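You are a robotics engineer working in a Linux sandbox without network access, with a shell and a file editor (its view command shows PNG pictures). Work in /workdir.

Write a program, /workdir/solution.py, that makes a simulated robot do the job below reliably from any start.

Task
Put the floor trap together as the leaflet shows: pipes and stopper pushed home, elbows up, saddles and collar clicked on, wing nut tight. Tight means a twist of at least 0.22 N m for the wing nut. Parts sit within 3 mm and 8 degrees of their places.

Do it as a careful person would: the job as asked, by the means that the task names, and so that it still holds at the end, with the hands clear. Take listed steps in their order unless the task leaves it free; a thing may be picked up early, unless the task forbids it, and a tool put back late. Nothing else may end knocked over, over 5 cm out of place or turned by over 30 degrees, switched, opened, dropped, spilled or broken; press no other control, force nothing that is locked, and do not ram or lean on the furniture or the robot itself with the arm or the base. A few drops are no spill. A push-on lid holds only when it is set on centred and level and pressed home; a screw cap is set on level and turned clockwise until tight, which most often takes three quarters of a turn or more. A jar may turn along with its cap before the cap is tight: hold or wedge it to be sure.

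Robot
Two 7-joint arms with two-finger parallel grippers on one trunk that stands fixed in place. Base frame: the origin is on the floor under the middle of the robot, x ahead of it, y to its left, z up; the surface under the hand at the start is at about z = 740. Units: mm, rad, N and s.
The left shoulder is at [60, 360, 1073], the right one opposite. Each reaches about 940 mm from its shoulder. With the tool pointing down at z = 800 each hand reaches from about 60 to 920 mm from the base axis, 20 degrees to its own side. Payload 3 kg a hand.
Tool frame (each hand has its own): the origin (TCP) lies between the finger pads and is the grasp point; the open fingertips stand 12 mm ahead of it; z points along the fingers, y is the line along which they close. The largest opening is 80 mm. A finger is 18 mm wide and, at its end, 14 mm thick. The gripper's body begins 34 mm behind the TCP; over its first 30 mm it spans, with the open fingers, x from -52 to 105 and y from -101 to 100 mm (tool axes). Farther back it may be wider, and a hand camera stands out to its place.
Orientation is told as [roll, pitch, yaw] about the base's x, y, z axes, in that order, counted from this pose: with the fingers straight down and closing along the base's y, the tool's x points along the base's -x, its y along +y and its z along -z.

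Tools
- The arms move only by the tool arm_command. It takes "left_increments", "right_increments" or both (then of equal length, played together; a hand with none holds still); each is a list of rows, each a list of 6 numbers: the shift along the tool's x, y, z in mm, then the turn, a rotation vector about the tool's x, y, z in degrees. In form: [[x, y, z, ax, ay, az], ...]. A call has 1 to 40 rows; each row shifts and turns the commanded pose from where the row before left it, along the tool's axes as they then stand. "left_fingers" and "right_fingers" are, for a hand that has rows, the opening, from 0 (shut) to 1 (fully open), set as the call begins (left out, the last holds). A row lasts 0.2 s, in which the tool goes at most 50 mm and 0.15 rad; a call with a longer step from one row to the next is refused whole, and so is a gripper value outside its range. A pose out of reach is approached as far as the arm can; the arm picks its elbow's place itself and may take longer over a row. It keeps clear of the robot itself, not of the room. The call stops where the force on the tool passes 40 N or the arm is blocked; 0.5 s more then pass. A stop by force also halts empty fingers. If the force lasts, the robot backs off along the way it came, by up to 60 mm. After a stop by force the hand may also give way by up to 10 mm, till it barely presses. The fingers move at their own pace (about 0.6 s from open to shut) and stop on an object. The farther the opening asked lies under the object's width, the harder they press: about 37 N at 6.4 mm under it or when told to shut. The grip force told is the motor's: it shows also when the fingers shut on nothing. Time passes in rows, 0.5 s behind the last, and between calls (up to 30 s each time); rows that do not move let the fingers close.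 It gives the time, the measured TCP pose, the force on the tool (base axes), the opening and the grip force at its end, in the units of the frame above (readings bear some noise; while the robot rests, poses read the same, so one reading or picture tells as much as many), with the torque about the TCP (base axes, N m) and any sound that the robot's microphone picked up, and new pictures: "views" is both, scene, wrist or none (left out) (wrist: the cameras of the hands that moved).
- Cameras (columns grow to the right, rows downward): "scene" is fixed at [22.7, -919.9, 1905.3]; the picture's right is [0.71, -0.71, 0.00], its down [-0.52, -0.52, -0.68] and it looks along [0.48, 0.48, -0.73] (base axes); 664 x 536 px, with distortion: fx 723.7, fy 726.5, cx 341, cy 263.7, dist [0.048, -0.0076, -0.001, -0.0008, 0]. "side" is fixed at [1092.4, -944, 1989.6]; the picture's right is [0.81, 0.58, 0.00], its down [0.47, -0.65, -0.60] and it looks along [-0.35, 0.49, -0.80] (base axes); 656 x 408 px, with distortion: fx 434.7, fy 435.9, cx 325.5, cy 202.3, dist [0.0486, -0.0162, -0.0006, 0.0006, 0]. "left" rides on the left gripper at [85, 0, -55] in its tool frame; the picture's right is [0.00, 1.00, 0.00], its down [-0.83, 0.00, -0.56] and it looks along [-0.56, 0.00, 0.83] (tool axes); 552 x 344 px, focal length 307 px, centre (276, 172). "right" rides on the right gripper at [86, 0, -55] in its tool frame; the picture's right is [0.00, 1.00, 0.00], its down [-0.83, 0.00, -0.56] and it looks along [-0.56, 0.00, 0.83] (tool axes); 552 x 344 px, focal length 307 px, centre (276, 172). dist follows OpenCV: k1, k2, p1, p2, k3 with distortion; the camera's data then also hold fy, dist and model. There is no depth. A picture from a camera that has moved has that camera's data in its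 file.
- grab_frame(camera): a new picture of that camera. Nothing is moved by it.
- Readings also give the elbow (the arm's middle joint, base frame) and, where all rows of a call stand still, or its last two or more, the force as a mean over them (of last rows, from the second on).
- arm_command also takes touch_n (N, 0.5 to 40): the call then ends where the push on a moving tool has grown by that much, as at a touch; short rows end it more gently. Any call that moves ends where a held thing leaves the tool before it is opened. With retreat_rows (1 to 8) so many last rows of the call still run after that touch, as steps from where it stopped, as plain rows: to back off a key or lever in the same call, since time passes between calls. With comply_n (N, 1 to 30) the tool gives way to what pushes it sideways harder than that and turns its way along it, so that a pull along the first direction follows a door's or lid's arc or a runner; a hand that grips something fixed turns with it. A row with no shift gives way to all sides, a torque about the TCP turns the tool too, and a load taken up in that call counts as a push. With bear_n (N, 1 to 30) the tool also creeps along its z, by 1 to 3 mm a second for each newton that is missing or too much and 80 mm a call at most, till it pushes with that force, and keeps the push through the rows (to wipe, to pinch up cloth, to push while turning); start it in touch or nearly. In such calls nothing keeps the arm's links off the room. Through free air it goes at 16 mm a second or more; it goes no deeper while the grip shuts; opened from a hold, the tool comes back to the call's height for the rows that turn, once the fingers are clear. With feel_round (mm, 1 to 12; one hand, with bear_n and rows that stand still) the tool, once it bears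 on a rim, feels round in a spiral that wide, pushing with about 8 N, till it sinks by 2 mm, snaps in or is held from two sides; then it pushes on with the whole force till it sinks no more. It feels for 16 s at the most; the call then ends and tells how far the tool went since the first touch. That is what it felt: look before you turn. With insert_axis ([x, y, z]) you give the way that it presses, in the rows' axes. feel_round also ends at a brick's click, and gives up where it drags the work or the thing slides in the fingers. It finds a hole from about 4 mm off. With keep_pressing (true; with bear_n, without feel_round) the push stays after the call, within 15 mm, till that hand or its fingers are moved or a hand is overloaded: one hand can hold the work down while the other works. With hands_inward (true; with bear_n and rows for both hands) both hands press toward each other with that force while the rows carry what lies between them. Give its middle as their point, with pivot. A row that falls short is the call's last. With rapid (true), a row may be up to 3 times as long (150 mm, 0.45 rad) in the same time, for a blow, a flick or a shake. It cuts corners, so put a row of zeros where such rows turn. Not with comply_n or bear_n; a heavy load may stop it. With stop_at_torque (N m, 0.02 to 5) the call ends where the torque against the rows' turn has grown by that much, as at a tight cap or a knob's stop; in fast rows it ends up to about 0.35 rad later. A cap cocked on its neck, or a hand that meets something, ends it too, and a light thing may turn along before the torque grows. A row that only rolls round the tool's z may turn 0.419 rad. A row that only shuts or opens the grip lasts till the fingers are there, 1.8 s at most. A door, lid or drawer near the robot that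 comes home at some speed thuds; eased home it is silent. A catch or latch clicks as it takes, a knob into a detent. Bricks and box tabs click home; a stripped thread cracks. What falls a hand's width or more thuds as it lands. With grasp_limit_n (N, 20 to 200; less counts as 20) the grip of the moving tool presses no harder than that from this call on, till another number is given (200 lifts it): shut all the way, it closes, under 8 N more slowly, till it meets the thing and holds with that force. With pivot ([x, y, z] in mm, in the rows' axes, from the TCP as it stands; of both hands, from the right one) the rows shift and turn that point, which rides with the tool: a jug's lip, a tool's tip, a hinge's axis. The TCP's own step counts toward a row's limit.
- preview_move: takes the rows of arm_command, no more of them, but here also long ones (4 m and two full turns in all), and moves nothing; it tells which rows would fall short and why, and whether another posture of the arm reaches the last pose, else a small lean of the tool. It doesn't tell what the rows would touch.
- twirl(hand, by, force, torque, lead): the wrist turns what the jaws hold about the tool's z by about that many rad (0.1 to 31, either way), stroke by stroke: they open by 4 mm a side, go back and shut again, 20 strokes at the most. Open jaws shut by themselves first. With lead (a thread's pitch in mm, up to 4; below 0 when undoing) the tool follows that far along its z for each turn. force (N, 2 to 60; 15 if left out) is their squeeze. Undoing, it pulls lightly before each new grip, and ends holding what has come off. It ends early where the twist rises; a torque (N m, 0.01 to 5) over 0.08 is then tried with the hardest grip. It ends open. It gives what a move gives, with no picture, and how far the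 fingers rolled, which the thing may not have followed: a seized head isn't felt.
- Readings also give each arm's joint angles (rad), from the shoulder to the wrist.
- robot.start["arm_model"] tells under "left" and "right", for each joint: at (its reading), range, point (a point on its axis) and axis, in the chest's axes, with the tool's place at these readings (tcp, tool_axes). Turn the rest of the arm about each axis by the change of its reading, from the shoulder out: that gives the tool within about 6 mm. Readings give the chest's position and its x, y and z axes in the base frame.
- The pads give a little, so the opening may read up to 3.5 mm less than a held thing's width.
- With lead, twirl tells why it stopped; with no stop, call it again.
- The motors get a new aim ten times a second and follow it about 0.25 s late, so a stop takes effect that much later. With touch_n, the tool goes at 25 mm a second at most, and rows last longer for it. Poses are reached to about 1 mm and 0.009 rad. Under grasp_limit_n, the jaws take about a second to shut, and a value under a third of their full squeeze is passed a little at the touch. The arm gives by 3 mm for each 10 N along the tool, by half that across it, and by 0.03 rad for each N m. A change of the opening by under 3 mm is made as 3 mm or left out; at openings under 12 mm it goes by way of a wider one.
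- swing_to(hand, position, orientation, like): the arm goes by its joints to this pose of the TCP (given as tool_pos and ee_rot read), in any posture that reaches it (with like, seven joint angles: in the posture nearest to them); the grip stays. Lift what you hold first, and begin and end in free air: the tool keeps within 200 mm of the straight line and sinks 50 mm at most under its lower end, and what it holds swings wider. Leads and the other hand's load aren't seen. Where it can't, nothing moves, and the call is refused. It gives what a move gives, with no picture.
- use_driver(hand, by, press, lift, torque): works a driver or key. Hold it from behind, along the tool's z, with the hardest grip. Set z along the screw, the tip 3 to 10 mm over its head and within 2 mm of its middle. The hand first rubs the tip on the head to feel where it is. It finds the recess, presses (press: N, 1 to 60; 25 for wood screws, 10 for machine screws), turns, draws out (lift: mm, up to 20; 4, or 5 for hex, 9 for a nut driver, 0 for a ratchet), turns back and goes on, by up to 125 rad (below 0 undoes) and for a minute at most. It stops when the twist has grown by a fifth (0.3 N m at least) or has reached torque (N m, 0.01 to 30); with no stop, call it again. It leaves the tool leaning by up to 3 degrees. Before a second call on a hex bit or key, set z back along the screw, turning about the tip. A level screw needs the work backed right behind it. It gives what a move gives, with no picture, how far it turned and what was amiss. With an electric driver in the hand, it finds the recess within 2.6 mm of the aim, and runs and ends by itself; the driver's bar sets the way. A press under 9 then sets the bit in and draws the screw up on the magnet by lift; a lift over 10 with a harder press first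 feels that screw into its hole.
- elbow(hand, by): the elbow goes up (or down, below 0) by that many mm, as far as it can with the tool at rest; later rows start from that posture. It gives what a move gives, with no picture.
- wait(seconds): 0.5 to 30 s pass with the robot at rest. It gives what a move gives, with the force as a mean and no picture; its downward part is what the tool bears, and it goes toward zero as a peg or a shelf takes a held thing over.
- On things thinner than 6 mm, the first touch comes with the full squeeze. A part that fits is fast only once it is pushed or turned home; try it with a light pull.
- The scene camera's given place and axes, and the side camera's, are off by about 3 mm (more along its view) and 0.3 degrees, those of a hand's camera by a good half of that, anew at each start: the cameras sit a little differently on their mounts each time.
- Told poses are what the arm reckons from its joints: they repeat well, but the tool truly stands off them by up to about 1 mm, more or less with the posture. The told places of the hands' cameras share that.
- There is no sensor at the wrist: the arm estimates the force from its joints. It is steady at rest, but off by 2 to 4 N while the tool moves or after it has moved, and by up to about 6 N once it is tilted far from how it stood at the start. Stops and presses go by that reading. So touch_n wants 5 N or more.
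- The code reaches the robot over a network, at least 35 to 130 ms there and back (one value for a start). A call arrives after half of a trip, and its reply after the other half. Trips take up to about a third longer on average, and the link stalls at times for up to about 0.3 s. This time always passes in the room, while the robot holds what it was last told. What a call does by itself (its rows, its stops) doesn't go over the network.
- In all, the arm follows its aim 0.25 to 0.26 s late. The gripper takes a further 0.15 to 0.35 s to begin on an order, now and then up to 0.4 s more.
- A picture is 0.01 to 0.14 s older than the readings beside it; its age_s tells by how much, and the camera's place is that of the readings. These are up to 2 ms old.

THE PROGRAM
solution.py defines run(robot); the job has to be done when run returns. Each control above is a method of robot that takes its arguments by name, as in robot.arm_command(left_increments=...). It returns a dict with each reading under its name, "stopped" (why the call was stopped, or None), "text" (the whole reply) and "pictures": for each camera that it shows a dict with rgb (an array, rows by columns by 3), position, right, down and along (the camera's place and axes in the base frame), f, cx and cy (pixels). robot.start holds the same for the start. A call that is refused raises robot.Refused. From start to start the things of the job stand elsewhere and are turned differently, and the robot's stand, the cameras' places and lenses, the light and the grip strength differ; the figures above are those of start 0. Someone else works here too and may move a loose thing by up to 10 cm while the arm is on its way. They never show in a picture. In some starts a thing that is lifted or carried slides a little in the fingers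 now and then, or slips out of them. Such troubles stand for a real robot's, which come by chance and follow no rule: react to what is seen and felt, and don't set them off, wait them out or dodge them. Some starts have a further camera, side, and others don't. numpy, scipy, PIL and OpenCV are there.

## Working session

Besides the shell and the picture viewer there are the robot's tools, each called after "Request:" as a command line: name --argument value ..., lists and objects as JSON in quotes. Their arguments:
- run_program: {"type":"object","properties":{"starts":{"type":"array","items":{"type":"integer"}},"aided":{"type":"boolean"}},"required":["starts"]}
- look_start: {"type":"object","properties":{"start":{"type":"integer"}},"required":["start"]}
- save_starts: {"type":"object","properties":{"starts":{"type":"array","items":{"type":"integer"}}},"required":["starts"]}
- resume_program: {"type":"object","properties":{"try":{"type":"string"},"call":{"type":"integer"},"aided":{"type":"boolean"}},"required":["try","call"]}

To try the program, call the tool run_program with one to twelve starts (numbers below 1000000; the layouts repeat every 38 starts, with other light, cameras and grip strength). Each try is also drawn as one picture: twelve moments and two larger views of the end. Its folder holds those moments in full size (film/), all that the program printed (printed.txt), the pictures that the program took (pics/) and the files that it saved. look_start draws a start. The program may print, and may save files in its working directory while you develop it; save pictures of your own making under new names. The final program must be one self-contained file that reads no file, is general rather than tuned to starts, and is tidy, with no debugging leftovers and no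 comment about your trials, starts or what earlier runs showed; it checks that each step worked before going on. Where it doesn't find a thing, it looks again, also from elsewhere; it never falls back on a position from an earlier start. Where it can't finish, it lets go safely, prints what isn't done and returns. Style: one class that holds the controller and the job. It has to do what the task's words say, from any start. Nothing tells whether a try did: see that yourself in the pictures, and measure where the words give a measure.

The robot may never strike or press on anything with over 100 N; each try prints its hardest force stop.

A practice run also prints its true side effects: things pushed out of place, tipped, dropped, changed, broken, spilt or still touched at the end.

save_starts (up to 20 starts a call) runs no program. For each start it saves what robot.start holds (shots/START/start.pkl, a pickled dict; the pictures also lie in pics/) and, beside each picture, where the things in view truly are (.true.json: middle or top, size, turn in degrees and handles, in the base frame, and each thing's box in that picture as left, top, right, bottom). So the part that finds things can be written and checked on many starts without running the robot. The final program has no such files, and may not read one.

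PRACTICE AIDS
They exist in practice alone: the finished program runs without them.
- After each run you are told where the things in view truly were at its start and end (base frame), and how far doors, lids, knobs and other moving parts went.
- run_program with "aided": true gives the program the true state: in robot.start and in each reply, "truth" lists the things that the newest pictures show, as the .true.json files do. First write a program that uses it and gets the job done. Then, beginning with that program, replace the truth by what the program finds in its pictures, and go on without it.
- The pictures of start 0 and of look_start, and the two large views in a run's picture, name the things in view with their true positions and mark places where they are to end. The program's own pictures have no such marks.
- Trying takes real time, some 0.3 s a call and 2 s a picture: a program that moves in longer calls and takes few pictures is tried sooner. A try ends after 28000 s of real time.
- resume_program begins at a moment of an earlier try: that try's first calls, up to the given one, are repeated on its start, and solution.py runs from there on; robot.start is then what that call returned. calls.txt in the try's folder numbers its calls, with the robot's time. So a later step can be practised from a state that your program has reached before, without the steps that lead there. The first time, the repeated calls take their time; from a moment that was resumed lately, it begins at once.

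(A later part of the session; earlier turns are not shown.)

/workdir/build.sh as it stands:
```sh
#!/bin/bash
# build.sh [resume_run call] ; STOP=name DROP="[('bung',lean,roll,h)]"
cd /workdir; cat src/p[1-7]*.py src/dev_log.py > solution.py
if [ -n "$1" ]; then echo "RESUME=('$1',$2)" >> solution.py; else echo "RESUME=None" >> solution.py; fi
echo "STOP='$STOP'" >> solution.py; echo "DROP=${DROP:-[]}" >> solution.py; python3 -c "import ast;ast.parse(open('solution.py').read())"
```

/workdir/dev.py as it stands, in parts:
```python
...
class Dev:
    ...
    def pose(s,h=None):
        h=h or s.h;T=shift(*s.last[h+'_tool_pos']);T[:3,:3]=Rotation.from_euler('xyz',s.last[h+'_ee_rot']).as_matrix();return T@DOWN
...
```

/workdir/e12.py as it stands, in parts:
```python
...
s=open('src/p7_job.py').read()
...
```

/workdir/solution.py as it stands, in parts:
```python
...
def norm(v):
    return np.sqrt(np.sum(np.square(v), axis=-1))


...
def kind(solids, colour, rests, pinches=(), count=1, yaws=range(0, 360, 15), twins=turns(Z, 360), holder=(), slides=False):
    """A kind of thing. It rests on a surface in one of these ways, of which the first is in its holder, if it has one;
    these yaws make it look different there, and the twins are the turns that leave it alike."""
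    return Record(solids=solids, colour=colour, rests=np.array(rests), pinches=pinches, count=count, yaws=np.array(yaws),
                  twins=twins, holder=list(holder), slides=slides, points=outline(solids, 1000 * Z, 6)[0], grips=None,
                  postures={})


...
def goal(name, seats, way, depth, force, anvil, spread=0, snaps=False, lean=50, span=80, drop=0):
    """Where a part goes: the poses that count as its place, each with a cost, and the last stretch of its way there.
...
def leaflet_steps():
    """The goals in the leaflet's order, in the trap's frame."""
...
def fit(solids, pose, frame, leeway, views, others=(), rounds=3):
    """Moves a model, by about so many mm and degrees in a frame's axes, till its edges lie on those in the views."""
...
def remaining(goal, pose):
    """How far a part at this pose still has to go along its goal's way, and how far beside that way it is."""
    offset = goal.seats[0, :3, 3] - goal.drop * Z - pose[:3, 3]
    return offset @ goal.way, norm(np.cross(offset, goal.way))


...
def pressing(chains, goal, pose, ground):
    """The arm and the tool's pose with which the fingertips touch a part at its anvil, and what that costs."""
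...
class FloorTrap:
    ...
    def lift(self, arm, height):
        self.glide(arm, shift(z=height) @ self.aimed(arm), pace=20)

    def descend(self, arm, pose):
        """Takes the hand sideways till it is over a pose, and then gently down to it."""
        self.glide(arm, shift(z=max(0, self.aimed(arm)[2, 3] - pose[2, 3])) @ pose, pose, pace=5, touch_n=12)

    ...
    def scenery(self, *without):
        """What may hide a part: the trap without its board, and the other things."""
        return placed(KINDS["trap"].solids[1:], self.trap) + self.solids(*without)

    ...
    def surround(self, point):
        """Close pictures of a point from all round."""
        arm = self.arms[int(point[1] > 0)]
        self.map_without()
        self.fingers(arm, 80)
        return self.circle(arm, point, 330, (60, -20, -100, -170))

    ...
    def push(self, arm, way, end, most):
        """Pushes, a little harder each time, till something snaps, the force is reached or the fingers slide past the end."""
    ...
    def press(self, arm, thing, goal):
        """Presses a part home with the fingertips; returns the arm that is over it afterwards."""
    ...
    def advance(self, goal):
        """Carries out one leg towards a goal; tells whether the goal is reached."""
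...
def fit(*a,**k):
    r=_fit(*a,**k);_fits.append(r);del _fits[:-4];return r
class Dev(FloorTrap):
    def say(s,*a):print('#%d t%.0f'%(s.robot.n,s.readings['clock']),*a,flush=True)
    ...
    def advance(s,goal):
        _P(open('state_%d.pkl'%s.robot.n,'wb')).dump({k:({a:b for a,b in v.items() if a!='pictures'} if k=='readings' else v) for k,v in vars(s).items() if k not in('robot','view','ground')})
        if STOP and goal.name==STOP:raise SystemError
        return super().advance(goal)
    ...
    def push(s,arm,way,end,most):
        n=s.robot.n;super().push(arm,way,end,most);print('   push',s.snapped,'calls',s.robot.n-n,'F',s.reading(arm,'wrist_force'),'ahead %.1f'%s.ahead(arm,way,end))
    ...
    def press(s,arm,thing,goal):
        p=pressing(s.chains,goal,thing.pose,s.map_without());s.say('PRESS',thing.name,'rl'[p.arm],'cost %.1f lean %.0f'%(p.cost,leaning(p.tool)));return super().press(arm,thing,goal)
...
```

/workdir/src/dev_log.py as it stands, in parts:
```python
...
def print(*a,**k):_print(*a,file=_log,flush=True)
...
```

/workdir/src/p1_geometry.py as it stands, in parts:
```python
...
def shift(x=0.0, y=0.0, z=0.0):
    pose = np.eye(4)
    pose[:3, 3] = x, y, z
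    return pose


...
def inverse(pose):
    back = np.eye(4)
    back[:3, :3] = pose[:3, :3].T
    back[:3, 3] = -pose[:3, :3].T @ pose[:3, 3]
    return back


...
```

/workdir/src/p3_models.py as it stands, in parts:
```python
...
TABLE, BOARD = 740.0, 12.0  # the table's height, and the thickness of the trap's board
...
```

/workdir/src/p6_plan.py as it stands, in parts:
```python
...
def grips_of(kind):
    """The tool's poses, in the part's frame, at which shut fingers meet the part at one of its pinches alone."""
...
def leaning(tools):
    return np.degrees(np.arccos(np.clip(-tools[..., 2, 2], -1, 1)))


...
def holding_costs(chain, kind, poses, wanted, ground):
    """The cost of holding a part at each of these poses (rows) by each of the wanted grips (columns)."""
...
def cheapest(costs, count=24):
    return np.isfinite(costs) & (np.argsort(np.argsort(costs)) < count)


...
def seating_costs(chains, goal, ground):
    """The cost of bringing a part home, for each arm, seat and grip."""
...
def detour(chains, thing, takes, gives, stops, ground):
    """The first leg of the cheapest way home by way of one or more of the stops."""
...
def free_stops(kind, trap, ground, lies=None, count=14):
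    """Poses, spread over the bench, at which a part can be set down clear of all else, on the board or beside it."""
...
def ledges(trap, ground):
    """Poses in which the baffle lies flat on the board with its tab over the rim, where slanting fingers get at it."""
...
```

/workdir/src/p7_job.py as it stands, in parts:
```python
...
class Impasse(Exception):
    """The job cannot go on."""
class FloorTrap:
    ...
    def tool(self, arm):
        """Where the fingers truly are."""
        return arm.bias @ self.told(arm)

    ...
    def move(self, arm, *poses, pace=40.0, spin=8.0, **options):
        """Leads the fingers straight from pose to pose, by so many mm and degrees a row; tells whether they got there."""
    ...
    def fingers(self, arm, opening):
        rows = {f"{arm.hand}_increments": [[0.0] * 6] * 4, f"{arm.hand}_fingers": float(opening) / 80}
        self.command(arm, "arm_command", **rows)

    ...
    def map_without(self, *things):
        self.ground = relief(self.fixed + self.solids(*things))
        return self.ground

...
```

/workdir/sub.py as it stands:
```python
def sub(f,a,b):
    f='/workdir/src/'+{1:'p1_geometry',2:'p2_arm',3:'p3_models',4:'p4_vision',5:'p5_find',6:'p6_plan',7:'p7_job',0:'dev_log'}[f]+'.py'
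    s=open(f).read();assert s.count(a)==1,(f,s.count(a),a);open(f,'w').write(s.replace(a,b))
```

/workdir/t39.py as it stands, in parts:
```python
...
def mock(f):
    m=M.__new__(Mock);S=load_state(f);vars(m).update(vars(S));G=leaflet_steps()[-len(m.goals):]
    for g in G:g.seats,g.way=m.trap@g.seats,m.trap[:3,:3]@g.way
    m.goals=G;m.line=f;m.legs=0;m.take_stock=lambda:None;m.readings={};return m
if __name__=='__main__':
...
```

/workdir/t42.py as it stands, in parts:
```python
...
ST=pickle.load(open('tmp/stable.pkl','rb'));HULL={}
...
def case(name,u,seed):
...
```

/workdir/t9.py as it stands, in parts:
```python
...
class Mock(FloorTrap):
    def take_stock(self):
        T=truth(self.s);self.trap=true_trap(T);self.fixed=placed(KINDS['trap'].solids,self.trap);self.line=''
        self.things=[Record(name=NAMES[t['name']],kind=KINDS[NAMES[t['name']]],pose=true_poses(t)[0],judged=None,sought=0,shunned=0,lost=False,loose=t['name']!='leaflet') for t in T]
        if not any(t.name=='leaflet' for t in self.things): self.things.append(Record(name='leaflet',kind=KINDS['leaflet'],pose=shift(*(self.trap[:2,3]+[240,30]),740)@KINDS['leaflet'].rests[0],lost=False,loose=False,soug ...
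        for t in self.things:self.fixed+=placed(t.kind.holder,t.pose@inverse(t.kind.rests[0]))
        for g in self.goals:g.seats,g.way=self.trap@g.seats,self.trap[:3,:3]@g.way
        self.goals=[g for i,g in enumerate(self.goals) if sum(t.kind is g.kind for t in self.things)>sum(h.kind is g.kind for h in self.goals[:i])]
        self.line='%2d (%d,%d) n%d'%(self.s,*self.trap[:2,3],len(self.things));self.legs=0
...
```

```bash
cd /workdir; export OMP_NUM_THREADS=1; cat > t44.py <<'EOF'
from t42 import *
u=ST['baffle'][0][0];m=case('baffle',u,2);th=m.th;ground=m.map_without(th);g=m.goals[0];L=ledges(m.trap,ground);G=grips_of(th.kind);print(len(L))
S=seating_costs(m.chains,g,ground).min(1)
for P in L:
    H=np.array([holding_costs(c,th.kind,P[None],True,ground)[0] for c in m.chains])
    print((inverse(m.trap)@P)[:2,3].round(),[[(int(G.width[i]),int(round(leaning(P@G.tool[i]))),int(H[a,i]),S[a,i].round()) for i in np.flatnonzero(np.isfinite(H[a])&((leaning(P@G.tool)>25)&np.isfinite(S[a])|(G.width>40)))][:5] for a in (0,1)])
EOF
python3 t44.py | sed 's/np.float64//g' | cut -c1-260
```

```text
20
[-120. -136.] [[(32, 30, 1, (9.0)), (32, 30, 1, (9.0)), (32, 40, 2, (8.0)), (32, 50, 3, (6.0)), (69, 0, 1, (inf))], [(69, 0, 1, (inf)), (69, 0, 1, (inf)), (69, 0, 1, (inf)), (69, 0, 1, (inf))]]
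[ -90. -136.] [[(32, 30, 1, (9.0)), (32, 30, 1, (9.0)), (32, 40, 2, (8.0)), (69, 0, 1, (inf)), (69, 0, 1, (inf))], [(69, 0, 1, (inf)), (69, 0, 1, (inf)), (69, 0, 1, (inf)), (69, 0, 1, (inf))]]
[ -60. -136.] [[(32, 30, 1, (9.0)), (32, 30, 1, (9.0)), (32, 40, 2, (8.0)), (69, 0, 1, (inf)), (69, 0, 1, (inf))], [(69, 0, 1, (inf)), (69, 0, 1, (inf)), (69, 0, 1, (inf)), (69, 0, 1, (inf))]]
[ -30. -136.] [[(32, 30, 1, (9.0)), (32, 40, 1, (8.0)), (32, 50, 3, (6.0)), (69, 0, 1, (inf)), (69, 0, 1, (inf))], [(69, 0, 1, (inf)), (69, 0, 1, (inf))]]
[   0. -136.] [[(32, 30, 1, (9.0)), (32, 40, 1, (8.0)), (32, 50, 3, (6.0)), (69, 0, 1, (inf)), (69, 0, 1, (inf))], [(69, 0, 1, (inf)), (69, 0, 1, (inf))]]
[  30. -136.] [[], []]
[  47. -150.] [[(69, 0, 1, (inf)), (69, 0, 1, (inf)), (69, 0, 1, (inf))], []]
[ 47. 150.] [[], [(69, 0, 1, (inf)), (69, 0, 1, (inf)), (69, 0, 1, (inf))]]
[ 60. 136.] [[], [(32, 30, 1, (9.0)), (69, 0, 1, (inf)), (69, 0, 1, (inf))]]
[ 30. 136.] [[], [(32, 30, 1, (9.0)), (32, 40, 2, (7.0)), (69, 0, 1, (inf)), (69, 0, 1, (inf))]]
[  0. 136.] [[(69, 0, 1, (inf)), (69, 0, 1, (inf))], [(32, 30, 1, (9.0)), (32, 40, 2, (7.0)), (69, 0, 1, (inf)), (69, 0, 1, (inf))]]
[-30. 136.] [[(69, 0, 1, (inf)), (69, 0, 1, (inf))], [(32, 30, 1, (9.0)), (32, 40, 2, (7.0)), (69, 0, 1, (inf)), (69, 0, 1, (inf))]]
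[-60. 136.] [[(69, 0, 1, (inf)), (69, 0, 1, (inf))], [(69, 0, 1, (inf)), (69, 0, 1, (inf))]]
[-106.  150.] [[(32, 30, 1, (9.0)), (32, 30, 1, (9.0)), (32, 40, 1, (8.0)), (32, 50, 2, (6.0)), (69, 0, 1, (inf))], [(32, 30, 1, (9.0)), (32, 30, 1, (9.0)), (69, 0, 1, (inf)), (69, 0, 1, (inf))]]
[-106.  120.] [[(32, 30, 1, (9.0)), (32, 30, 1, (9.0)), (32, 40, 1, (8.0)), (32, 50, 2, (6.0)), (69, 0, 1, (inf))], [(32, 30, 1, (9.0)), (32, 30, 1, (9.0)), (69, 0, 1, (inf)), (69, 0, 1, (inf))]]
[-106.   90.] [[(32, 30, 1, (9.0)), (32, 30, 1, (9.0)), (32, 40, 1, (8.0)), (32, 50, 2, (6.0)), (69, 0, 1, (inf))], [(32, 30, 1, (9.0)), (32, 30, 1, (9.0)), (69, 0, 1, (inf))]]
[-106.   60.] [[(32, 30, 1, (9.0)), (32, 30, 1, (9.0)), (32, 40, 1, (8.0)), (32, 50, 2, (6.0)), (69, 0, 1, (inf))], [(32, 30, 1, (9.0)), (32, 30, 1, (9.0)), (32, 40, 1, (7.0)), (32, 50, 3, (7.0)), (69, 0, 1, (inf))]]
[-106.   30.] [[(32, 30, 1, (9.0)), (32, 30, 1, (9.0)), (32, 40, 1, (8.0)), (32, 50, 2, (6.0))], [(32, 30, 1, (9.0)), (32, 30, 1, (9.0)), (32, 40, 1, (7.0)), (32, 50, 2, (7.0))]]
[-106. -120.] [[(69, 0, 1, (inf)), (69, 0, 1, (inf)), (69, 0, 1, (inf))], [(32, 30, 1, (9.0)), (32, 30, 1, (9.0)), (32, 40, 1, (7.0)), (69, 0, 1, (inf)), (69, 0, 1, (inf))]]
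[-106. -150.] [[(69, 0, 1, (inf)), (69, 0, 1, (inf)), (69, 0, 1, (inf))], [(32, 30, 1, (9.0)), (32, 30, 1, (9.0)), (32, 40, 1, (7.0)), (32, 50, 3, (7.0)), (69, 0, 1, (inf))]]
```

```bash
cd /workdir; export OMP_NUM_THREADS=1; cat > e16.py <<'EOF'
from sub import sub
sub(6,'def cheapest(costs, count=24):','def cheapest(costs, count):')
sub(6,'''def detour(chains, thing, takes, gives, stops, ground):
    """The first leg of the cheapest way home by way of one or more of the stops."""''','''def detour(chains, thing, takes, gives, stops, ground, choice=24):
    """The first leg of the cheapest way home by way of one or more of the stops; so many grips of each sort are tried."""''')
sub(6,'for pose in rests], 0) + grips.cost)','for pose in rests], 0) + grips.cost, choice)')
sub(6,'cheapest(take) | cheapest(give) | handy','cheapest(take, choice) | cheapest(give, choice) | handy')
sub(7,'''            stops = free_stops(thing.kind, self.trap, self.ground)
            if thing.name == "baffle":
                stops = np.vstack([stops, ledges(self.trap, self.ground)])
            leg = min(leg, detour(self.chains, thing, takes, costs.min(1), stops, self.ground), key=cost_of)
''','''            stops, choice = free_stops(thing.kind, self.trap, self.ground), 24
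            if thing.name == "baffle":
                stops, choice = np.vstack([stops, ledges(self.trap, self.ground)]), 150
            leg = min(leg, detour(self.chains, thing, takes, costs.min(1), stops, self.ground, choice), key=cost_of)
''')
EOF
python3 e16.py; timeout 560 bash -c 'python3 t42.py baffle 10 "[0]" v' ; cat tmp/f_nut.txt | tail -5
```

```text
    0 start34/state_116.pkl @[ 196 -225] baf:r19(0>0) baf:r13(49>40)
    1 start16/state_116.pkl @[  91 -137] baf:r20(0>0) baf:l13(49>40)
    2 start34/state_116.pkl @[  39 -107] baf:r19(10>10) baf:r13(49>40)
    3 start34/state_116.pkl @[  59 -107] baf:r19(10>10) baf:r13(49>40)
    4 start17/state_98.pkl @[  22 -219] baf:r19(10>10) baf:r13(39>50)
    5 start17/state_98.pkl @[ 181 -145] baf:r19(10>10) baf:r13(39>50)
    6 start16/state_116.pkl @[ -29 -265] *nut:r5(0>0) baf:r20(0>0) baf:l13(49>40)
    7 start34/state_116.pkl @[ -26 -124] baf:r20(0>0) baf:r13(49>40)
    8 start17/state_98.pkl @[  55 -186] baf:r19(10>10) baf:r13(39>50)
    9 start16/state_116.pkl @[  42 -127] baf:r20(0>0) baf:l13(49>40)
baffle [1. 0. 0.] 10/10 t33
    0 start34/state_188.pkl @[162 244] sto:l16(29>59) sto:l3(19>19)
    1 start16/state_237.pkl @[ 25 152] sto:l15(49>40) sto:l3(19>19)
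    2 start34/state_188.pkl @[133 203] IMPASSE
    3 start30/state_235.pkl @[ 84 484] sto:l15(49>40) sto:r2(19>19)
stopper [-1. -0. -0.] 3/4 t10
```

```bash
cd /workdir; DROP="[('baffle',0,40,70),('outlet',25,0,60),('stopper',70,0,50),('saddle',0,50,60),('bung',75,0,40),('collar',15,0,80),('lid',0,20,80),('nut',70,0,40)]" ./build.sh 027_start10 117
```

```text
(no output)
```

Request:
resume_program --try "runs/027_start10" --call 117

```text
start 10: the program ran to its end; ended at 823 s after 252 calls; force stops 0; side effects: ft drain on the floor; picture: runs/031_start10/film.png
truly, at the start (base frame, mm): test bung middle [577.0, 231.0, 756.0], turned -179.0 degrees; test bung middle [862.0, 122.0, 756.0], turned 45.0 degrees; test bung middle [900.0, 340.0, 756.0], turned -6.0 degrees; siphon baffle middle [781.0, -305.0, 787.0], turned -90.0 degrees; sealing lid middle [677.0, -436.0, 752.0], turned -97.0 degrees; inlet branch middle [559.0, 338.0, 777.0], turned -175.0 degrees; pipe saddle middle [554.0, -294.0, 748.0], turned 141.0 degrees; inlet branch middle [639.0, 388.0, 777.0], turned 172.0 degrees; pipe saddle middle [556.0, -428.0, 748.0], turned 17.0 degrees; inlet branch middle [643.0, 225.0, 777.0], turned -179.0 degrees; pipe saddle middle [838.0, -62.0, 769.0], turned 16.0 degrees; blanking stopper middle [802.0, 247.0, 763.0], turned 154.0 degrees; outlet pipe middle [818.0, 344.0, 772.0], turned -180.0 degrees; riser collar middle [898.0, -459.0, 759.0], turned -106.0 degrees; wing nut middle [643.0, -312.0, 750.0], turned -77.0 degrees
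truly, at the end (base frame, mm): test bung middle [577.0, 231.0, 756.0], turned -179.0 degrees; test bung middle [862.0, 122.0, 756.0], turned 45.0 degrees; test bung middle [900.0, 340.0, 756.0], turned -6.0 degrees; siphon baffle middle [719.0, -30.0, 830.0], turned 90.0 degrees; sealing lid middle [677.0, -436.0, 752.0], turned -97.0 degrees; inlet branch middle [559.0, 338.0, 777.0], turned -175.0 degrees; pipe saddle middle [554.0, -294.0, 748.0], turned 141.0 degrees; inlet branch middle [639.0, 388.0, 777.0], turned 172.0 degrees; pipe saddle middle [556.0, -428.0, 748.0], turned 17.0 degrees; inlet branch middle [643.0, 225.0, 777.0], turned -179.0 degrees; pipe saddle middle [600.0, -360.0, 769.0], turned 180.0 degrees; blanking stopper middle [802.0, 247.0, 763.0], turned 154.0 degrees; outlet pipe middle [794.0, 159.0, 27.0], turned -118.0 degrees; riser collar middle [898.0, -459.0, 759.0], turned -106.0 degrees; wing nut middle [643.0, -312.0, 750.0], turned -77.0 degrees
```

```bash
cd /workdir; cut -c1-170 runs/031_start10/log.txt | head -60
```

```text
#117 t270 TAKE baffle r [ 781. -305.  787.] cost 0.5 w32 lean 8>10 sw [0. 0. 0.] home
   grab keys ['stopped', 'text', 'taken', 'pictures']
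   seen [0.6 0.  0.1] q0.50 w 31.4
#127 t294 DROP ('baffle', 0, 40, 70)
Trying again: dev drop.
#147 t331 search baffle 4 1.14[ 775 -200  754][-1. -0. -0.]
#147 t331 seek baffle [ 775. -200.  754.] tilt 1
#147 t331 TAKE baffle r [ 775. -200.  754.] cost 19.5 w70 lean 1>0 sw [0. 0. 0.] [589.  90. 754.]
   seen [-0.2 -0.1 -0.3] q0.64 w 67.8
   held [ 0.   0.3  0.4 -0.3  0.  -0.3] q 0.61/312 0.67/310
   #163 arm_command r [554.1 121.6 765.7] F[0 0 0] T0.01 w67.8 row 12 (right): F changed by as much as was asked; the commanded pose now lies on the row's line, as far al
#166 t381 TAKE baffle r [546.  90. 754.] cost 13.3 w32 lean 40>50 sw [0. 0. 0.] home
   seen [-0.8  0.1  0. ] q0.74 w 31.1
   held [ 0.  -0.   0.5  0.  -0.   0.4] q 0.67/177 0.70/180
   seat [0. 0. 0.] q0.81/5
   held [0.2 0.  0.1 0.1 0.  0.2] q 0.64/182 0.68/184
   seat [ 0.1  0.4 -0.5] q0.64/98
   #183 enter r [707.3 -29.6 891.7] F[-1  1  2] T0.16 w31.1  
   ahead 0.6 True
   push False calls 0 F [-0.8  0.9  1.7] ahead 0.6
   short -0.2
   verify [-0.2  0.1 -0.2 -0.3 -0.2  0. ] q0.71/23
#187 t423 TAKE outlet l [817. 345. 771.] cost 7.0 w50 lean 2>3 sw [0. 0. 0.] [600. 100. 779.]
   seen [-0.2  0.2  0.1] q0.69 w 48.7
   held [-0.4 -0.   0.5  0.  -0.   0. ] q 0.74/312 0.75/311
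   #204 arm_command l [603.5  99.1 783.2] F[-1  1  0] T0.15 w48.7 row 11 (left): F changed by as much as was asked; the commanded pose now lies on the row's line, as far 
#207 t463 TAKE outlet r [600. 100. 779.] cost 3.3 w50 lean 20>27 sw [0. 0. 0.] home
   seen [-0.5 -5.7  0.4] q0.56 w 48.7
#220 t490 DROP ('outlet', 25, 0, 60)
   #222 arm_command r [587.7  94.9 868.3] F[ 1  0 -1] T-0.06 w48.7  right hand out of reach, approached as far as the arm can: row 3 (row 3: the arm is stretched; short b
   #223 arm_command r [587.9  95.1 868.2] F[ 1  0 -1] T-0.08 w79.5  heard: thud
Trying again: dev drop.
   #224 arm_command r [587.1  93.9 913.1] F[ 1 -1 -1] T-0.11 w79.5  right hand out of reach, approached as far as the arm can: row 10 (row 10: the arm is stretched; short
   #226 arm_command r [584.7  92.6 940.3] F[ 1 -1 -1] T-0.11 w79.5  right hand out of reach, approached as far as the arm can: row 7 (row 7: the arm is stretched; short b
#244 t537 search outlet 4 0.25[539 311 787][ 0.8 -0.4 -0.4]
#285 t628 search outlet 11 0.53[1007  218  766][ 0.1 -0.7  0.7]
#301 t662 search outlet 4 0.39[1001  212  759][ 0.1 -0.   1. ]
#347 t760 search outlet 12 0.67[1009 -187  797][ 0.9 -0.4 -0.1]
#366 t804 search outlet 4 0.40[1044 -163  764][-0.  0.  1.]
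#366 t804 seek outlet LOST
Stopping: no outlet is to be seen.
Not done: outlet, stopper, branch, branch, branch, saddle, saddle, saddle, bung, bung, bung, collar, lid, nut
#369 t823 end pics 54 cpu 70
```

View /workdir/runs/031_start10/film.png

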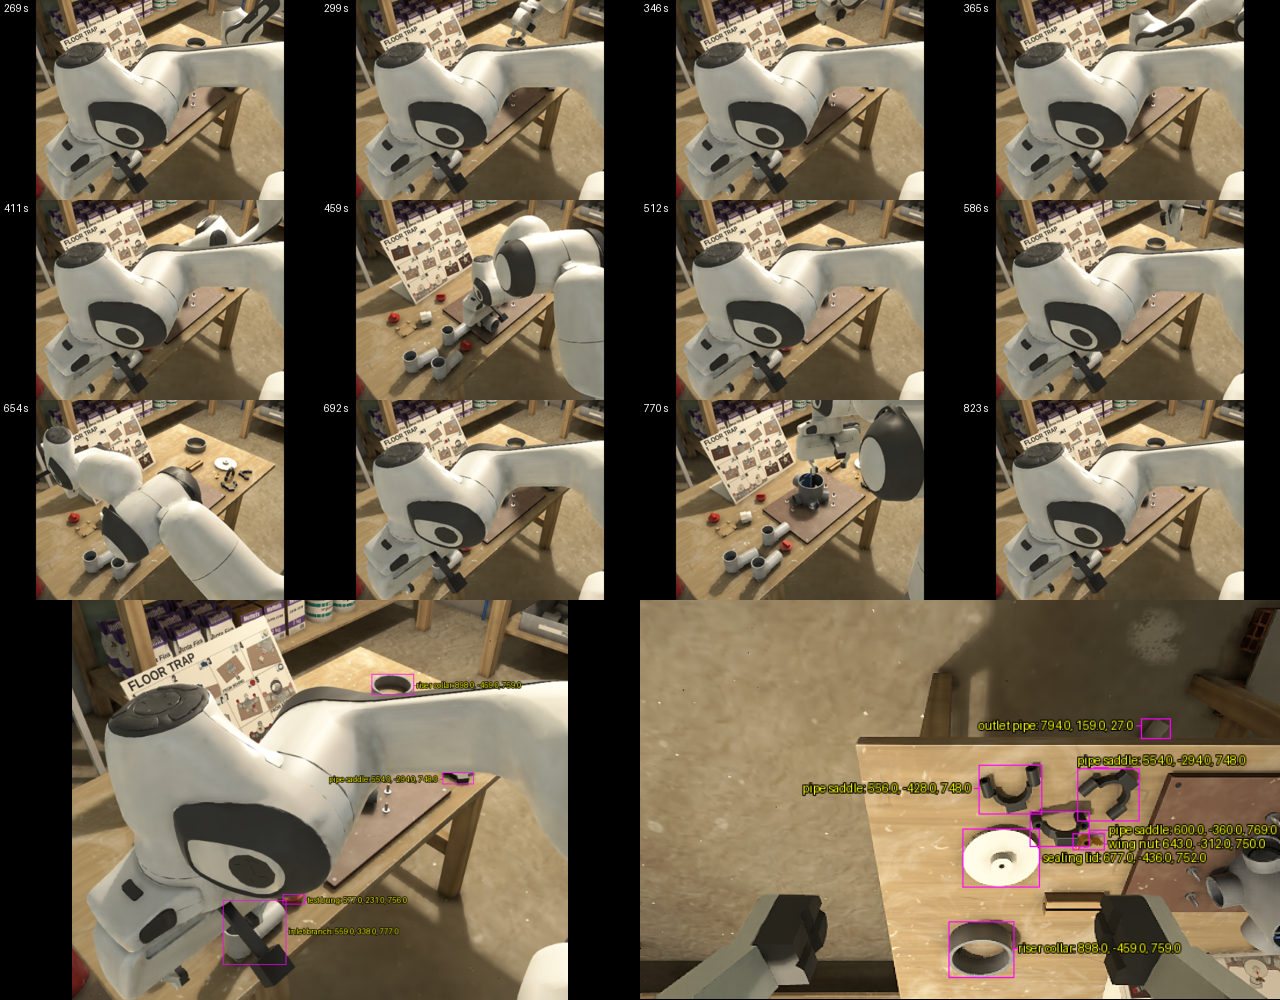

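```bash
cd /workdir; python3 - <<'EOF'
from sub import sub
sub(7,'''            for opening in (80, arm.opening, 80):
                if self.tool(arm)[2, 3] > TABLE + 200 or self.move(arm, shift(z=60) @ self.tool(arm), pace=5, touch_n=15):
                    break
                self.fingers(arm, opening)
            else:
                raise Impasse(f"the {arm.hand} hand is caught")
''','''            if self.tool(arm)[2, 3] < TABLE + 200:
                self.free(arm)
''')
sub(7,'''    def travel(self, arm, target):''','''    def free(self, arm):
        """Raises an empty hand gently, with another opening of the fingers whenever they catch on something."""
        for opening in (80, arm.opening, 80):
            self.move(arm, shift(z=60) @ self.tool(arm), pace=5, touch_n=15)
            if not self.readings["stopped"]:
                return
            self.fingers(arm, opening)
        raise Impasse(f"the {arm.hand} hand is caught")

    def travel(self, arm, target):''')
EOF
DROP="[('stopper',70,0,50),('saddle',0,50,60),('bung',75,0,40),('collar',15,0,80),('lid',0,20,80),('nut',70,0,40)]" ./build.sh 027_start10 190
```

```text
(no output)
```

Request:
resume_program --try "runs/027_start10" --call 190

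```text
start 10: the program ran to its end; ended at 1665 s after 588 calls; force stops 0; side effects: ft saddle0 on the floor; picture: runs/032_start10/film.png
truly, at the start (base frame, mm): test bung middle [577.0, 231.0, 756.0], turned -179.0 degrees; test bung middle [862.0, 122.0, 756.0], turned 45.0 degrees; test bung middle [900.0, 340.0, 756.0], turned -6.0 degrees; siphon baffle middle [781.0, -305.0, 787.0], turned -90.0 degrees; sealing lid middle [677.0, -436.0, 752.0], turned -97.0 degrees; inlet branch middle [559.0, 338.0, 777.0], turned -175.0 degrees; pipe saddle middle [554.0, -294.0, 748.0], turned 141.0 degrees; inlet branch middle [639.0, 388.0, 777.0], turned 172.0 degrees; pipe saddle middle [556.0, -428.0, 748.0], turned 17.0 degrees; inlet branch middle [643.0, 225.0, 777.0], turned -179.0 degrees; pipe saddle middle [838.0, -62.0, 769.0], turned 16.0 degrees; blanking stopper middle [802.0, 247.0, 763.0], turned 154.0 degrees; outlet pipe middle [818.0, 344.0, 772.0], turned -180.0 degrees; riser collar middle [898.0, -459.0, 759.0], turned -106.0 degrees; wing nut middle [643.0, -312.0, 750.0], turned -77.0 degrees
truly, at the end (base frame, mm): test bung middle [577.0, 231.0, 756.0], turned -179.0 degrees; test bung middle [862.0, 122.0, 756.0], turned 45.0 degrees; test bung middle [900.0, 340.0, 756.0], turned -6.0 degrees; siphon baffle middle [719.0, -30.0, 830.0], turned 90.0 degrees; sealing lid middle [677.0, -436.0, 752.0], turned -97.0 degrees; inlet branch middle [732.0, 83.0, 791.0], turned 162.0 degrees; pipe saddle middle [1162.0, -225.0, 8.0], turned 23.0 degrees; inlet branch middle [598.0, -100.0, 791.0], turned -54.0 degrees; pipe saddle middle [727.0, 68.0, 784.0], turned -108.0 degrees; inlet branch middle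 [732.0, -144.0, 791.0], turned 18.0 degrees; pipe saddle middle [727.0, -128.0, 784.0], turned 108.0 degrees; blanking stopper middle [630.0, 17.0, 777.0], turned 54.0 degrees; outlet pipe middle [804.0, -30.0, 814.0], turned 90.0 degrees; riser collar middle [898.0, -459.0, 759.0], turned -106.0 degrees; wing nut middle [643.0, -312.0, 750.0], turned -77.0 degrees
```

```bash
cd /workdir; grep -E "TAKE|DROP|seek|search|Trying|Stopping|heard: thud|push|short" runs/032_start10/log.txt | cut -c1-150 | head -60
```

```text
#190 t414 TAKE stopper l [802. 249. 763.] cost 2.5 w45 lean 20>20 sw [0. 0. 0.] home
#203 t441 DROP ('stopper', 70, 0, 50)
Trying again: dev drop.
#223 t479 search stopper 4 0.93[764 220 763][-0.  -0.7  0.7]
#223 t479 seek stopper [764. 220. 763.] tilt 1
#223 t479 TAKE stopper l [764. 220. 763.] cost 6.6 w43 lean 1>0 sw [0. 0. 0.] [720. 320. 763.]
#241 t522 TAKE stopper l [720. 320. 763.] cost 2.4 w45 lean 20>20 sw [0. 0. 0.] home
   push True calls 6 F [-13.2  11.6   4.2] ahead 0.3
#268 t566 TAKE branch l [643. 225. 776.] cost 5.7 w47 lean 3>3 sw [0. 0. 0.] [ 562. -160.  777.]
#285 t597 TAKE branch r [ 600. -160.  788.] cost 1.1 w47 lean 3>0 sw [0. 0. 0.] home
   push True calls 13 F [  4.4 -17.6  -1. ] ahead -1.9
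#322 t653 TAKE branch l [558. 338. 776.] cost 1.6 w47 lean 3>0 sw [0. 0. 0.] home
   push True calls 12 F [ 7.4 16.4 -1.8] ahead -2.4
#357 t702 TAKE branch l [639. 389. 776.] cost 1.1 w47 lean 3>0 sw [0. 0. 0.] home
   push True calls 12 F [-17.1  -9.5  -0.3] ahead -1.6
#389 t747 TAKE saddle r [ 554. -294.  748.] cost 11.8 w28 lean 26>65 sw [0. 0. 0.] [ 580. -280.  740.]
#411 t794 TAKE saddle r [ 580. -280.  769.] cost 0.8 w28 lean 10>10 sw [0. 0. 0.] home
#421 t815 DROP ('saddle', 0, 50, 60)
   #424 arm_command r [ 581.1 -279.7  884.5] F[0 0 2] T0.09 w79.8  heard: thud, thud
Trying again: dev drop.
#440 t852 search saddle 4 0.26[618 -35 774][ 0.9 -0.1 -0.4]
#480 t948 search saddle 11 0.22[707 108 784][ 0.1  0.9 -0.5]
#495 t993 search saddle 4 0.27[590 -65 774][-0.7  0.3 -0.7]
#541 t1102 search saddle 12 0.22[608 -50 778][-0.2 -0.9 -0.4]
#559 t1154 search saddle 4 0.23[701  89 770][-0.7 -0.4 -0.6]
#559 t1154 seek saddle LOST
#559 t1154 TAKE saddle r [ 600. -360.  769.] cost 0.8 w28 lean 10>10 sw [0. 0. 0.] home
   push True calls 8 F [-3.3  0.4 15. ] ahead -0.0
#586 t1213 TAKE saddle r [ 556. -428.  748.] cost 12.3 w28 lean 21>70 sw [0. 0. 0.] [580. 100. 752.]
#603 t1246 TAKE saddle l [580. 100. 781.] cost 0.8 w28 lean 10>10 sw [0. 0. 0.] home
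   push True calls 14 F [-13.3   7.3  28. ] ahead -0.0
#658 t1339 search saddle 4 0.30[558 -97 780][ 0.4 -0.9  0.1]
#699 t1437 search saddle 11 0.25[616 -36 781][ 0.6 -0.5 -0.6]
#717 t1488 search saddle 4 0.20[631   1 793][0.4 0.7 0.6]
#760 t1591 search saddle 12 0.25[704 110 785][ 0.  -0.4 -0.9]
#775 t1635 search saddle 4 0.24[586 -51 776][-0.5  0.5 -0.7]
#775 t1635 seek saddle LOST
Stopping: no saddle is to be seen.
```

```bash
cd /workdir; DROP="[('bung',75,0,15),('collar',15,0,60),('lid',0,20,60),('nut',70,0,15)]" ./build.sh 027_start10 557
```

```text
(no output)
```

Request:
resume_program --try "runs/027_start10" --call 557

```text
start 10: the program ran to its end; ended at 1765 s after 356 calls; force stops 0; side effects: none; picture: runs/033_start10/film.png
truly, at the start (base frame, mm): test bung middle [577.0, 231.0, 756.0], turned -179.0 degrees; test bung middle [862.0, 122.0, 756.0], turned 45.0 degrees; test bung middle [900.0, 340.0, 756.0], turned -6.0 degrees; siphon baffle middle [781.0, -305.0, 787.0], turned -90.0 degrees; sealing lid middle [677.0, -436.0, 752.0], turned -97.0 degrees; inlet branch middle [559.0, 338.0, 777.0], turned -175.0 degrees; pipe saddle middle [554.0, -294.0, 748.0], turned 141.0 degrees; inlet branch middle [639.0, 388.0, 777.0], turned 172.0 degrees; pipe saddle middle [556.0, -428.0, 748.0], turned 17.0 degrees; inlet branch middle [643.0, 225.0, 777.0], turned -179.0 degrees; pipe saddle middle [838.0, -62.0, 769.0], turned 16.0 degrees; blanking stopper middle [802.0, 247.0, 763.0], turned 154.0 degrees; outlet pipe middle [818.0, 344.0, 772.0], turned -180.0 degrees; riser collar middle [898.0, -459.0, 759.0], turned -106.0 degrees; wing nut middle [643.0, -312.0, 750.0], turned -77.0 degrees
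truly, at the end (base frame, mm): test bung middle [743.0, -179.0, 831.0], turned -90.0 degrees; test bung middle [556.0, -127.0, 831.0], turned 89.0 degrees; siphon baffle middle [719.0, -30.0, 830.0], turned 90.0 degrees; sealing lid middle [695.0, -30.0, 892.0], turned 83.0 degrees; pipe saddle middle [727.0, -128.0, 784.0], turned -72.0 degrees; inlet branch middle [587.0, -106.0, 790.0], turned -56.0 degrees; pipe saddle middle [612.0, -91.0, 784.0], turned 36.0 degrees; inlet branch middle [732.0, -144.0, 791.0], turned 18.0 degrees; pipe saddle middle [727.0, 68.0, 784.0], turned 72.0 degrees; blanking stopper middle [630.0, 17.0, 777.0], turned -126.0 degrees; outlet pipe middle [804.0, -30.0, 814.0], turned 90.0 degrees; riser collar middle [695.0, -30.0, 868.0], turned -62.0 degrees; wing nut middle [695.0, -30.0, 915.0], turned -15.0 degrees
```

```bash
cd /workdir; d=$(ls -d runs/* | tail -1); grep -E "TAKE|DROP|seek|search|Trying|Stopping|heard: thud|push|short|tight|put tog" $d/log.txt | cut -c1-150 | head -60
```

```text
#557 t1038 TAKE bung l [577. 231. 756.] cost 0.6 w12 lean 0>0 sw [0. 0. 0.] home
#569 t1065 DROP ('bung', 75, 0, 15)
Trying again: dev drop.
#587 t1101 search bung 4 0.84[670 231 756][ 0. -0.  1.]
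#587 t1101 seek bung [670. 231. 756.] tilt 2
#587 t1101 TAKE bung l [670. 231. 756.] cost 0.6 w12 lean 2>0 sw [0. 0. 0.] home
   push False calls 14 F [-9.7  4.2 33.2] ahead -0.5
   short -0.1
#623 t1182 TAKE bung l [899. 341. 756.] cost 1.7 w12 lean 15>15 sw [0. 0. 0.] home
   push False calls 14 F [-11.7  10.5  27.7] ahead 0.3
   short 0.3
#661 t1248 TAKE collar r [ 898. -459.  759.] cost 2.8 w10 lean 20>20 sw [0. 0. 0.] home
#673 t1276 DROP ('collar', 15, 0, 60)
Trying again: dev drop.
#692 t1307 search collar 4 0.99[ 877 -467  759][-0. -0.  1.]
#692 t1307 seek collar [ 877. -467.  759.] tilt 1
#692 t1307 TAKE collar r [ 877. -467.  759.] cost 2.8 w10 lean 20>20 sw [0. 0. 0.] home
   push False calls 4 F [-1.6 -1.9  8.1] ahead 0.4
   short 0.8
   push True calls 6 F [-5.   2.5 15.3] ahead 4.5
#734 t1390 TAKE lid r [ 677. -435.  752.] cost 0.7 w32 lean 0>0 sw [0. 0. 0.] home
#746 t1418 DROP ('lid', 0, 20, 60)
Trying again: dev drop.
#765 t1453 search lid 4 1.08[ 677 -423  753][ 0. -0.  1.]
#765 t1453 seek lid [ 677. -423.  753.] tilt 0
#765 t1453 TAKE lid r [ 677. -423.  753.] cost 0.7 w32 lean 0>0 sw [0. 0. 0.] home
   push False calls 8 F [-4.3 -2.6 13.3] ahead 0.1
   short -0.3
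#795 t1515 TAKE nut r [ 643. -312.  750.] cost 0.1 w18 lean 0>0 sw [0. 0. 0.] home
#805 t1534 DROP ('nut', 70, 0, 15)
Trying again: dev drop.
#823 t1570 search nut 4 0.89[ 648 -337  749][-0. -0.  1.]
#823 t1570 seek nut [ 648. -337.  749.] tilt 0
#823 t1570 TAKE nut r [ 648. -337.  749.] cost 1.3 w18 lean 0>0 sw [0. 0. 0.] home
   push False calls 6 F [-6.6  0.4  8.8] ahead -0.2
   tight True
The floor trap is put together.
```

```bash
cd /workdir; d=runs/033_start10; awk '/^#623/{f=1} f' $d/log.txt | grep -v " screw " | cut -c1-170 | head -64; ls $d/*.jpg | sed 's/.*\///' | tr '\n' ' '; cat sheet.py | head -12
```

```text
#623 t1182 TAKE bung l [899. 341. 756.] cost 1.7 w12 lean 15>15 sw [0. 0. 0.] home
   seen [0.2 0.5 1.3] q0.61 w 11.2
   held [ 0.4 -0.  -0.4  0.  -0.   0. ] q 0.64/110 0.66/103
   seat [-0.2 -0.1 -0.4] q0.45/275
   held [ 0.   0.  -0.1 -0.  -0.   0.1] q 0.59/110 0.59/104
   seat [ 0.1 -0.1 -0.3] q0.48/264
   #642 enter l [ 569.4 -124.   855.6] F[-1  0  1] T0.20 w11.2 row 10 (left): F changed by as much as was asked; the commanded pose now lies on the row's line, as far alo
   #643 enter l [ 569.7 -123.4  852.2] F[-1  1  2] T0.38 w11.2 row 3 (left): it sank and bears again, or is held from two sides the left tool went since the first touch: 
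   ahead 3.8 True
   push False calls 14 F [-11.7  10.5  27.7] ahead 0.3
   short 0.3
   verify [ 0.   1.   0.3  0.1 -0.1  0.1] q0.56/107
#661 t1248 TAKE collar r [ 898. -459.  759.] cost 2.8 w10 lean 20>20 sw [0. 0. 0.] home
   seen [0.4 0.3 0. ] q0.52 w 5.9
#673 t1276 DROP ('collar', 15, 0, 60)
Trying again: dev drop.
#692 t1307 search collar 4 0.99[ 877 -467  759][-0. -0.  1.]
#692 t1307 seek collar [ 877. -467.  759.] tilt 1
#692 t1307 TAKE collar r [ 877. -467.  759.] cost 2.8 w10 lean 20>20 sw [0. 0. 0.] home
   seen [-0.4 -0.   0. ] q0.44 w 7.3
   held [ 0.   0.4  0.2 -0.1  0.   0.2] q 0.61/238 0.68/244
   seat [-0.3 -0.  -0.4] q0.51/136
   held [-0.3  0.2  1.3  0.1  0.   0.2] q 0.56/232 0.63/243
   seat [-0.4 -0.3 -0.6] q0.63/67
   #709 enter r [646.8 -55.6 890.8] F[0 0 2] T0.26 w7.3  
   ahead 2.8 True
   push False calls 4 F [-1.6 -1.9  8.1] ahead 0.4
   short 0.8
   verify [-0.  -0.1  0.8  0.6  0.   0. ] q0.70/291
#717 t1361 PRESS collar l cost 0.0 lean 0
   #732 arm_command l [682.5 -30.8 899.5] F[-5  2 15] T0.29 w80.1  heard: snap
   push True calls 6 F [-5.   2.5 15.3] ahead 4.5
#734 t1390 TAKE lid r [ 677. -435.  752.] cost 0.7 w32 lean 0>0 sw [0. 0. 0.] home
   seen [-0.3  0.3  0. ] q0.75 w 31.1
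#746 t1418 DROP ('lid', 0, 20, 60)
Trying again: dev drop.
#765 t1453 search lid 4 1.08[ 677 -423  753][ 0. -0.  1.]
#765 t1453 seek lid [ 677. -423.  753.] tilt 0
#765 t1453 TAKE lid r [ 677. -423.  753.] cost 0.7 w32 lean 0>0 sw [0. 0. 0.] home
   seen [-0.2 -0.   0. ] q0.72 w 31.1
   held [-0.1 -0.1  0.7 -0.5  0.   0. ] q 0.78/244 0.80/246
   seat [0.1 0.3 0.1] q0.77/108
   held [ 0.  -0.  -0.  -0.1 -0.   0. ] q 0.78/251 0.79/245
   seat [-0.2  0.2 -0.2] q0.70/78
   #783 enter r [695.  -29.9 907.5] F[1 0 0] T0.00 w31.1  
   ahead 2.3 True
   push False calls 8 F [-4.3 -2.6 13.3] ahead 0.1
   short -0.3
   verify [-0.  -0.1 -0.3  0.2  0.  -0. ] q0.74/240
#795 t1515 TAKE nut r [ 643. -312.  750.] cost 0.1 w18 lean 0>0 sw [0. 0. 0.] home
   seen [-0.5 -0.1 -1.4] q0.66 w 17.1
#805 t1534 DROP ('nut', 70, 0, 15)
   #807 arm_command r [ 642.8 -311.8  795. ] F[0 0 2] T0.05 w17.1 row 9 (right): the arm was blocked the right wrist leant on something, up to 40 N | heard: pop
Trying again: dev drop.
#823 t1570 search nut 4 0.89[ 648 -337  749][-0. -0.  1.]
#823 t1570 seek nut [ 648. -337.  749.] tilt 0
#823 t1570 TAKE nut r [ 648. -337.  749.] cost 1.3 w18 lean 0>0 sw [0. 0. 0.] home
   seen [ 0.   0.2 -0.4] q0.63 w 17.1
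   held [ 0.2 -0.1 -0.1  0.1 -0.  -0.5] q 0.69/77 0.71/76
   seat [0.1 0.1 0.1] q0.75/153
   held [ 0.2 -0.1 -0.1  0.   0.  -0.2] q 0.65/75 0.65/75
   seat [ 0.  -0.  -0.4] q0.72/150
   #840 enter r [694.8 -30.4 929.6] F[-2  1  2] T-0.05 w17.1  
   ahead 2.5 True
d0568_take_bung.jpg d0595_take_bung.jpg d0600_held_bung.jpg d0602_held_bung.jpg d0623_done_bung.jpg d0633_take_bung.jpg d0638_held_bung.jpg d0640_held_bung.jpg d0661_done_bung.jpg d0672_take_collar.jpg d0701_take_collar.jpg d0705_held_collar.jpg d0707_held_collar.jpg d0717_done_collar.jpg d0745_take_lid.jpg d0774_take_lid.jpg d0779_held_lid.jpg d0781_held_lid.jpg d0795_done_lid.jpg d0804_take_nut.jpg d0831_take_nut.jpg d0836_held_nut.jpg d0838_held_nut.jpg import sys,cv2,numpy as np
def sheet(files,out,cols,scale=1.0,labels=None):
    ims=[cv2.imread(f) if isinstance(f,str) else f for f in files]
    ims=[cv2.resize(i,None,fx=scale,fy=scale,interpolation=cv2.INTER_AREA if scale<1 else cv2.INTER_CUBIC) for i in ims]
    h=max(i.shape[0] for i in ims);w=max(i.shape[1] for i in ims)
    rows=(len(ims)+cols-1)//cols
    S=np.zeros((rows*h,cols*w,3),np.uint8)
    for k,i in enumerate(ims):
        if labels: cv2.putText(i,str(labels[k]),(4,16),0,0.55,(0,255,255),2)
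        S[k//cols*h:k//cols*h+i.shape[0],k%cols*w:k%cols*w+i.shape[1]]=i
    cv2.imwrite(out,S)
if __name__=='__main__':
```

```bash
cd /workdir; grep -l "pop" runs/*/log.txt; grep -h "pop" runs/*/log.txt | cut -c1-200 | head; echo; grep -oh "heard: .*" runs/*/log.txt | sort | uniq -c | sort -rn | head -20; grep -h "leant\|blocked" runs/02*/log.txt | cut -c1-190 | head
```

```text
runs/025_start34/log.txt
runs/033_start10/log.txt
   #658 arm_command r [ 700.2 -187.4  869.9] F[ 2 -2 -4] T-0.03 w11.3  heard: pop
   #807 arm_command r [ 642.8 -311.8  795. ] F[0 0 2] T0.05 w17.1 row 9 (right): the arm was blocked the right wrist leant on something, up to 40 N | heard: pop

    277 heard: snap
      4 heard: thud
      2 heard: pop
      1 heard: thud, thud
```

```bash
cd /workdir; cat > e17.py <<'EOF'
from sub import sub
sub(7,'''        self.snapped |= any("snap" in line or "click" in line for line in sounds)
''','''        self.snapped |= any("snap" in line or "click" in line for line in sounds)
        self.popped |= any("pop" in line for line in sounds)
''')
sub(7,'''        self.trap, self.goals, self.last, self.snapped, self.doubtful = None, leaflet_steps(), None, False, []
''','''        self.trap, self.goals, self.last, self.doubtful = None, leaflet_steps(), None, []
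        self.snapped = self.popped = False
''')
sub(7,'''pose=None, lost=True, loose=bool(kind.pinches), judged=None, sought=0, shunned=0)
''','''pose=None, goal=None, lost=True, loose=bool(kind.pinches), judged=None,
                              sought=0, shunned=0)
''')
sub(7,'''        thing.pose[:3, 3], thing.loose = home[:3, 3], False
''','''        thing.pose[:3, 3], thing.goal, thing.loose = home[:3, 3], goal, False
''')
sub(7,'''    # ------------------------------------------------------------ the job
''','''    def mend(self):
        """After something has popped off: looks at all that had snapped in, and presses home again what has moved."""
        self.popped = False
        for thing in [thing for thing in self.things if thing.goal and thing.goal.snaps and not thing.loose]:
            views, others = self.surround(thing.pose[:3, 3]), self.scenery(thing)
            starts = [shift(*-back * thing.goal.way) @ thing.pose for back in (0, 6, 12, 18)]
            found = max((fit(thing.kind.solids, pose, pose, [2.5] * 6, views, others) for pose in starts),
                        key=lambda found: found.quality)
            if found.quality > 0.33 and remaining(thing.goal, found.pose)[0] > 1.6:
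                home, thing.pose, self.snapped = thing.pose, found.pose, False
                self.press(thing, thing.goal)
                thing.pose = home
                if not self.snapped:
                    self.doubtful.append(thing.name)

    # ------------------------------------------------------------ the job
''')
sub(7,'''    def press(self, arm, thing, goal):
        """Presses a part home with the fingertips; returns the arm that is over it afterwards."""
        plan = pressing(self.chains, goal, thing.pose, self.map_without())
        if np.isfinite(plan.cost):
            arm, start = self.arms[plan.arm], shift(*-10 * goal.way) @ plan.tool
            self.fingers(arm, goal.spread)
            self.travel(arm, shift(z=40) @ start)
            self.descend(arm, start)
            self.move(arm, plan.tool, pace=2, touch_n=7)
            self.push(arm, goal.way, shift(*goal.depth / 2 * goal.way) @ plan.tool, 34 if goal.snaps else max(goal.force, 12) + 6)
            self.move(arm, start, pace=5)
            self.lift(arm, 70)
        return arm
''','''    def press(self, thing, goal):
        """Presses a part home with the fingertips; returns the arm that is over it afterwards, if one gets there."""
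        plan = pressing(self.chains, goal, thing.pose, self.map_without())
        if not np.isfinite(plan.cost):
            return None
        arm, start = self.arms[plan.arm], shift(*-10 * goal.way) @ plan.tool
        end = shift(*remaining(goal, thing.pose)[0] * goal.way) @ plan.tool
        self.fingers(arm, goal.spread)
        self.travel(arm, shift(z=40) @ start)
        self.descend(arm, start)
        self.move(arm, end, pace=2, touch_n=7)
        self.push(arm, goal.way, shift(*6 * goal.way) @ end, 34 if goal.snaps else max(goal.force, 12) + 6)
        self.move(arm, start, pace=5)
        self.lift(arm, 70)
        return arm
''')
sub(7,'arm = self.press(arm, thing, goal)','arm = self.press(thing, goal) or arm')
sub(7,'''            try:
                if self.advance(goal):
                    return
''','''            try:
                if self.popped:
                    self.mend()
                if self.advance(goal):
                    return
''')
sub(7,'''                self.goals.pop(0)
''','''                self.goals.pop(0)
            if self.popped:
                self.mend()
''')
sub(0,'''    def press(s,arm,thing,goal):''','''    def press(s,thing,goal):''')
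sub(0,'super().press(arm,thing,goal)','super().press(thing,goal)')
sub(0,'''            s.goals=G
''','''            s.goals=G;s.popped=bool(POP)
            for g in leaflet_steps()[:-len(G)]:
                g.seats,g.way=s.trap@g.seats,s.trap[:3,:3]@g.way;min((t for t in s.things if t.kind is g.kind and not t.loose),key=lambda t:norm(t.pose[:3,3]-g.seats[0,:3,3])).goal=g
            for t in s.things:t.goal=getattr(t,'goal',None)
''')
sub(0,'''    def review(s):''','''    def mend(s):
        s.say('MEND');super().mend()
    def review(s):''')
EOF
python3 e17.py; sed -i 's/echo "STOP=/echo "POP=${POP:-0}" >> solution.py; echo "STOP=/' build.sh; sed -i 's/sought=0,shunned=0,lost=False/sought=0,shunned=0,goal=None,lost=False/' t9.py; sed -i 's/m.goals=G;/m.goals=G;m.popped=False;/' t39.py; ls runs/033_start10/state_8*; POP=1 ./build.sh 033_start10 808; tail -4 solution.py; grep -n "" runs/033_start10/calls.txt | sed -n 805,812p | cut -c1-120
```

```text
runs/033_start10/state_809.pkl
RESUME=('033_start10',808)
POP=1
STOP=''
DROP=[]
805:805 1533.7 s arm_command
806:806 1534.5 s arm_command
807:807 1537.1 s arm_command
808:808 1539.3 s arm_command
809:809 1542.5 s arm_command
810:810 1543.9 s arm_command
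811:811 1551.5 s arm_command
812:812 1553.8 s swing_to
```

```bash
cd /workdir; POP=1 ./build.sh 033_start10 809
```

```text
(no output)
```

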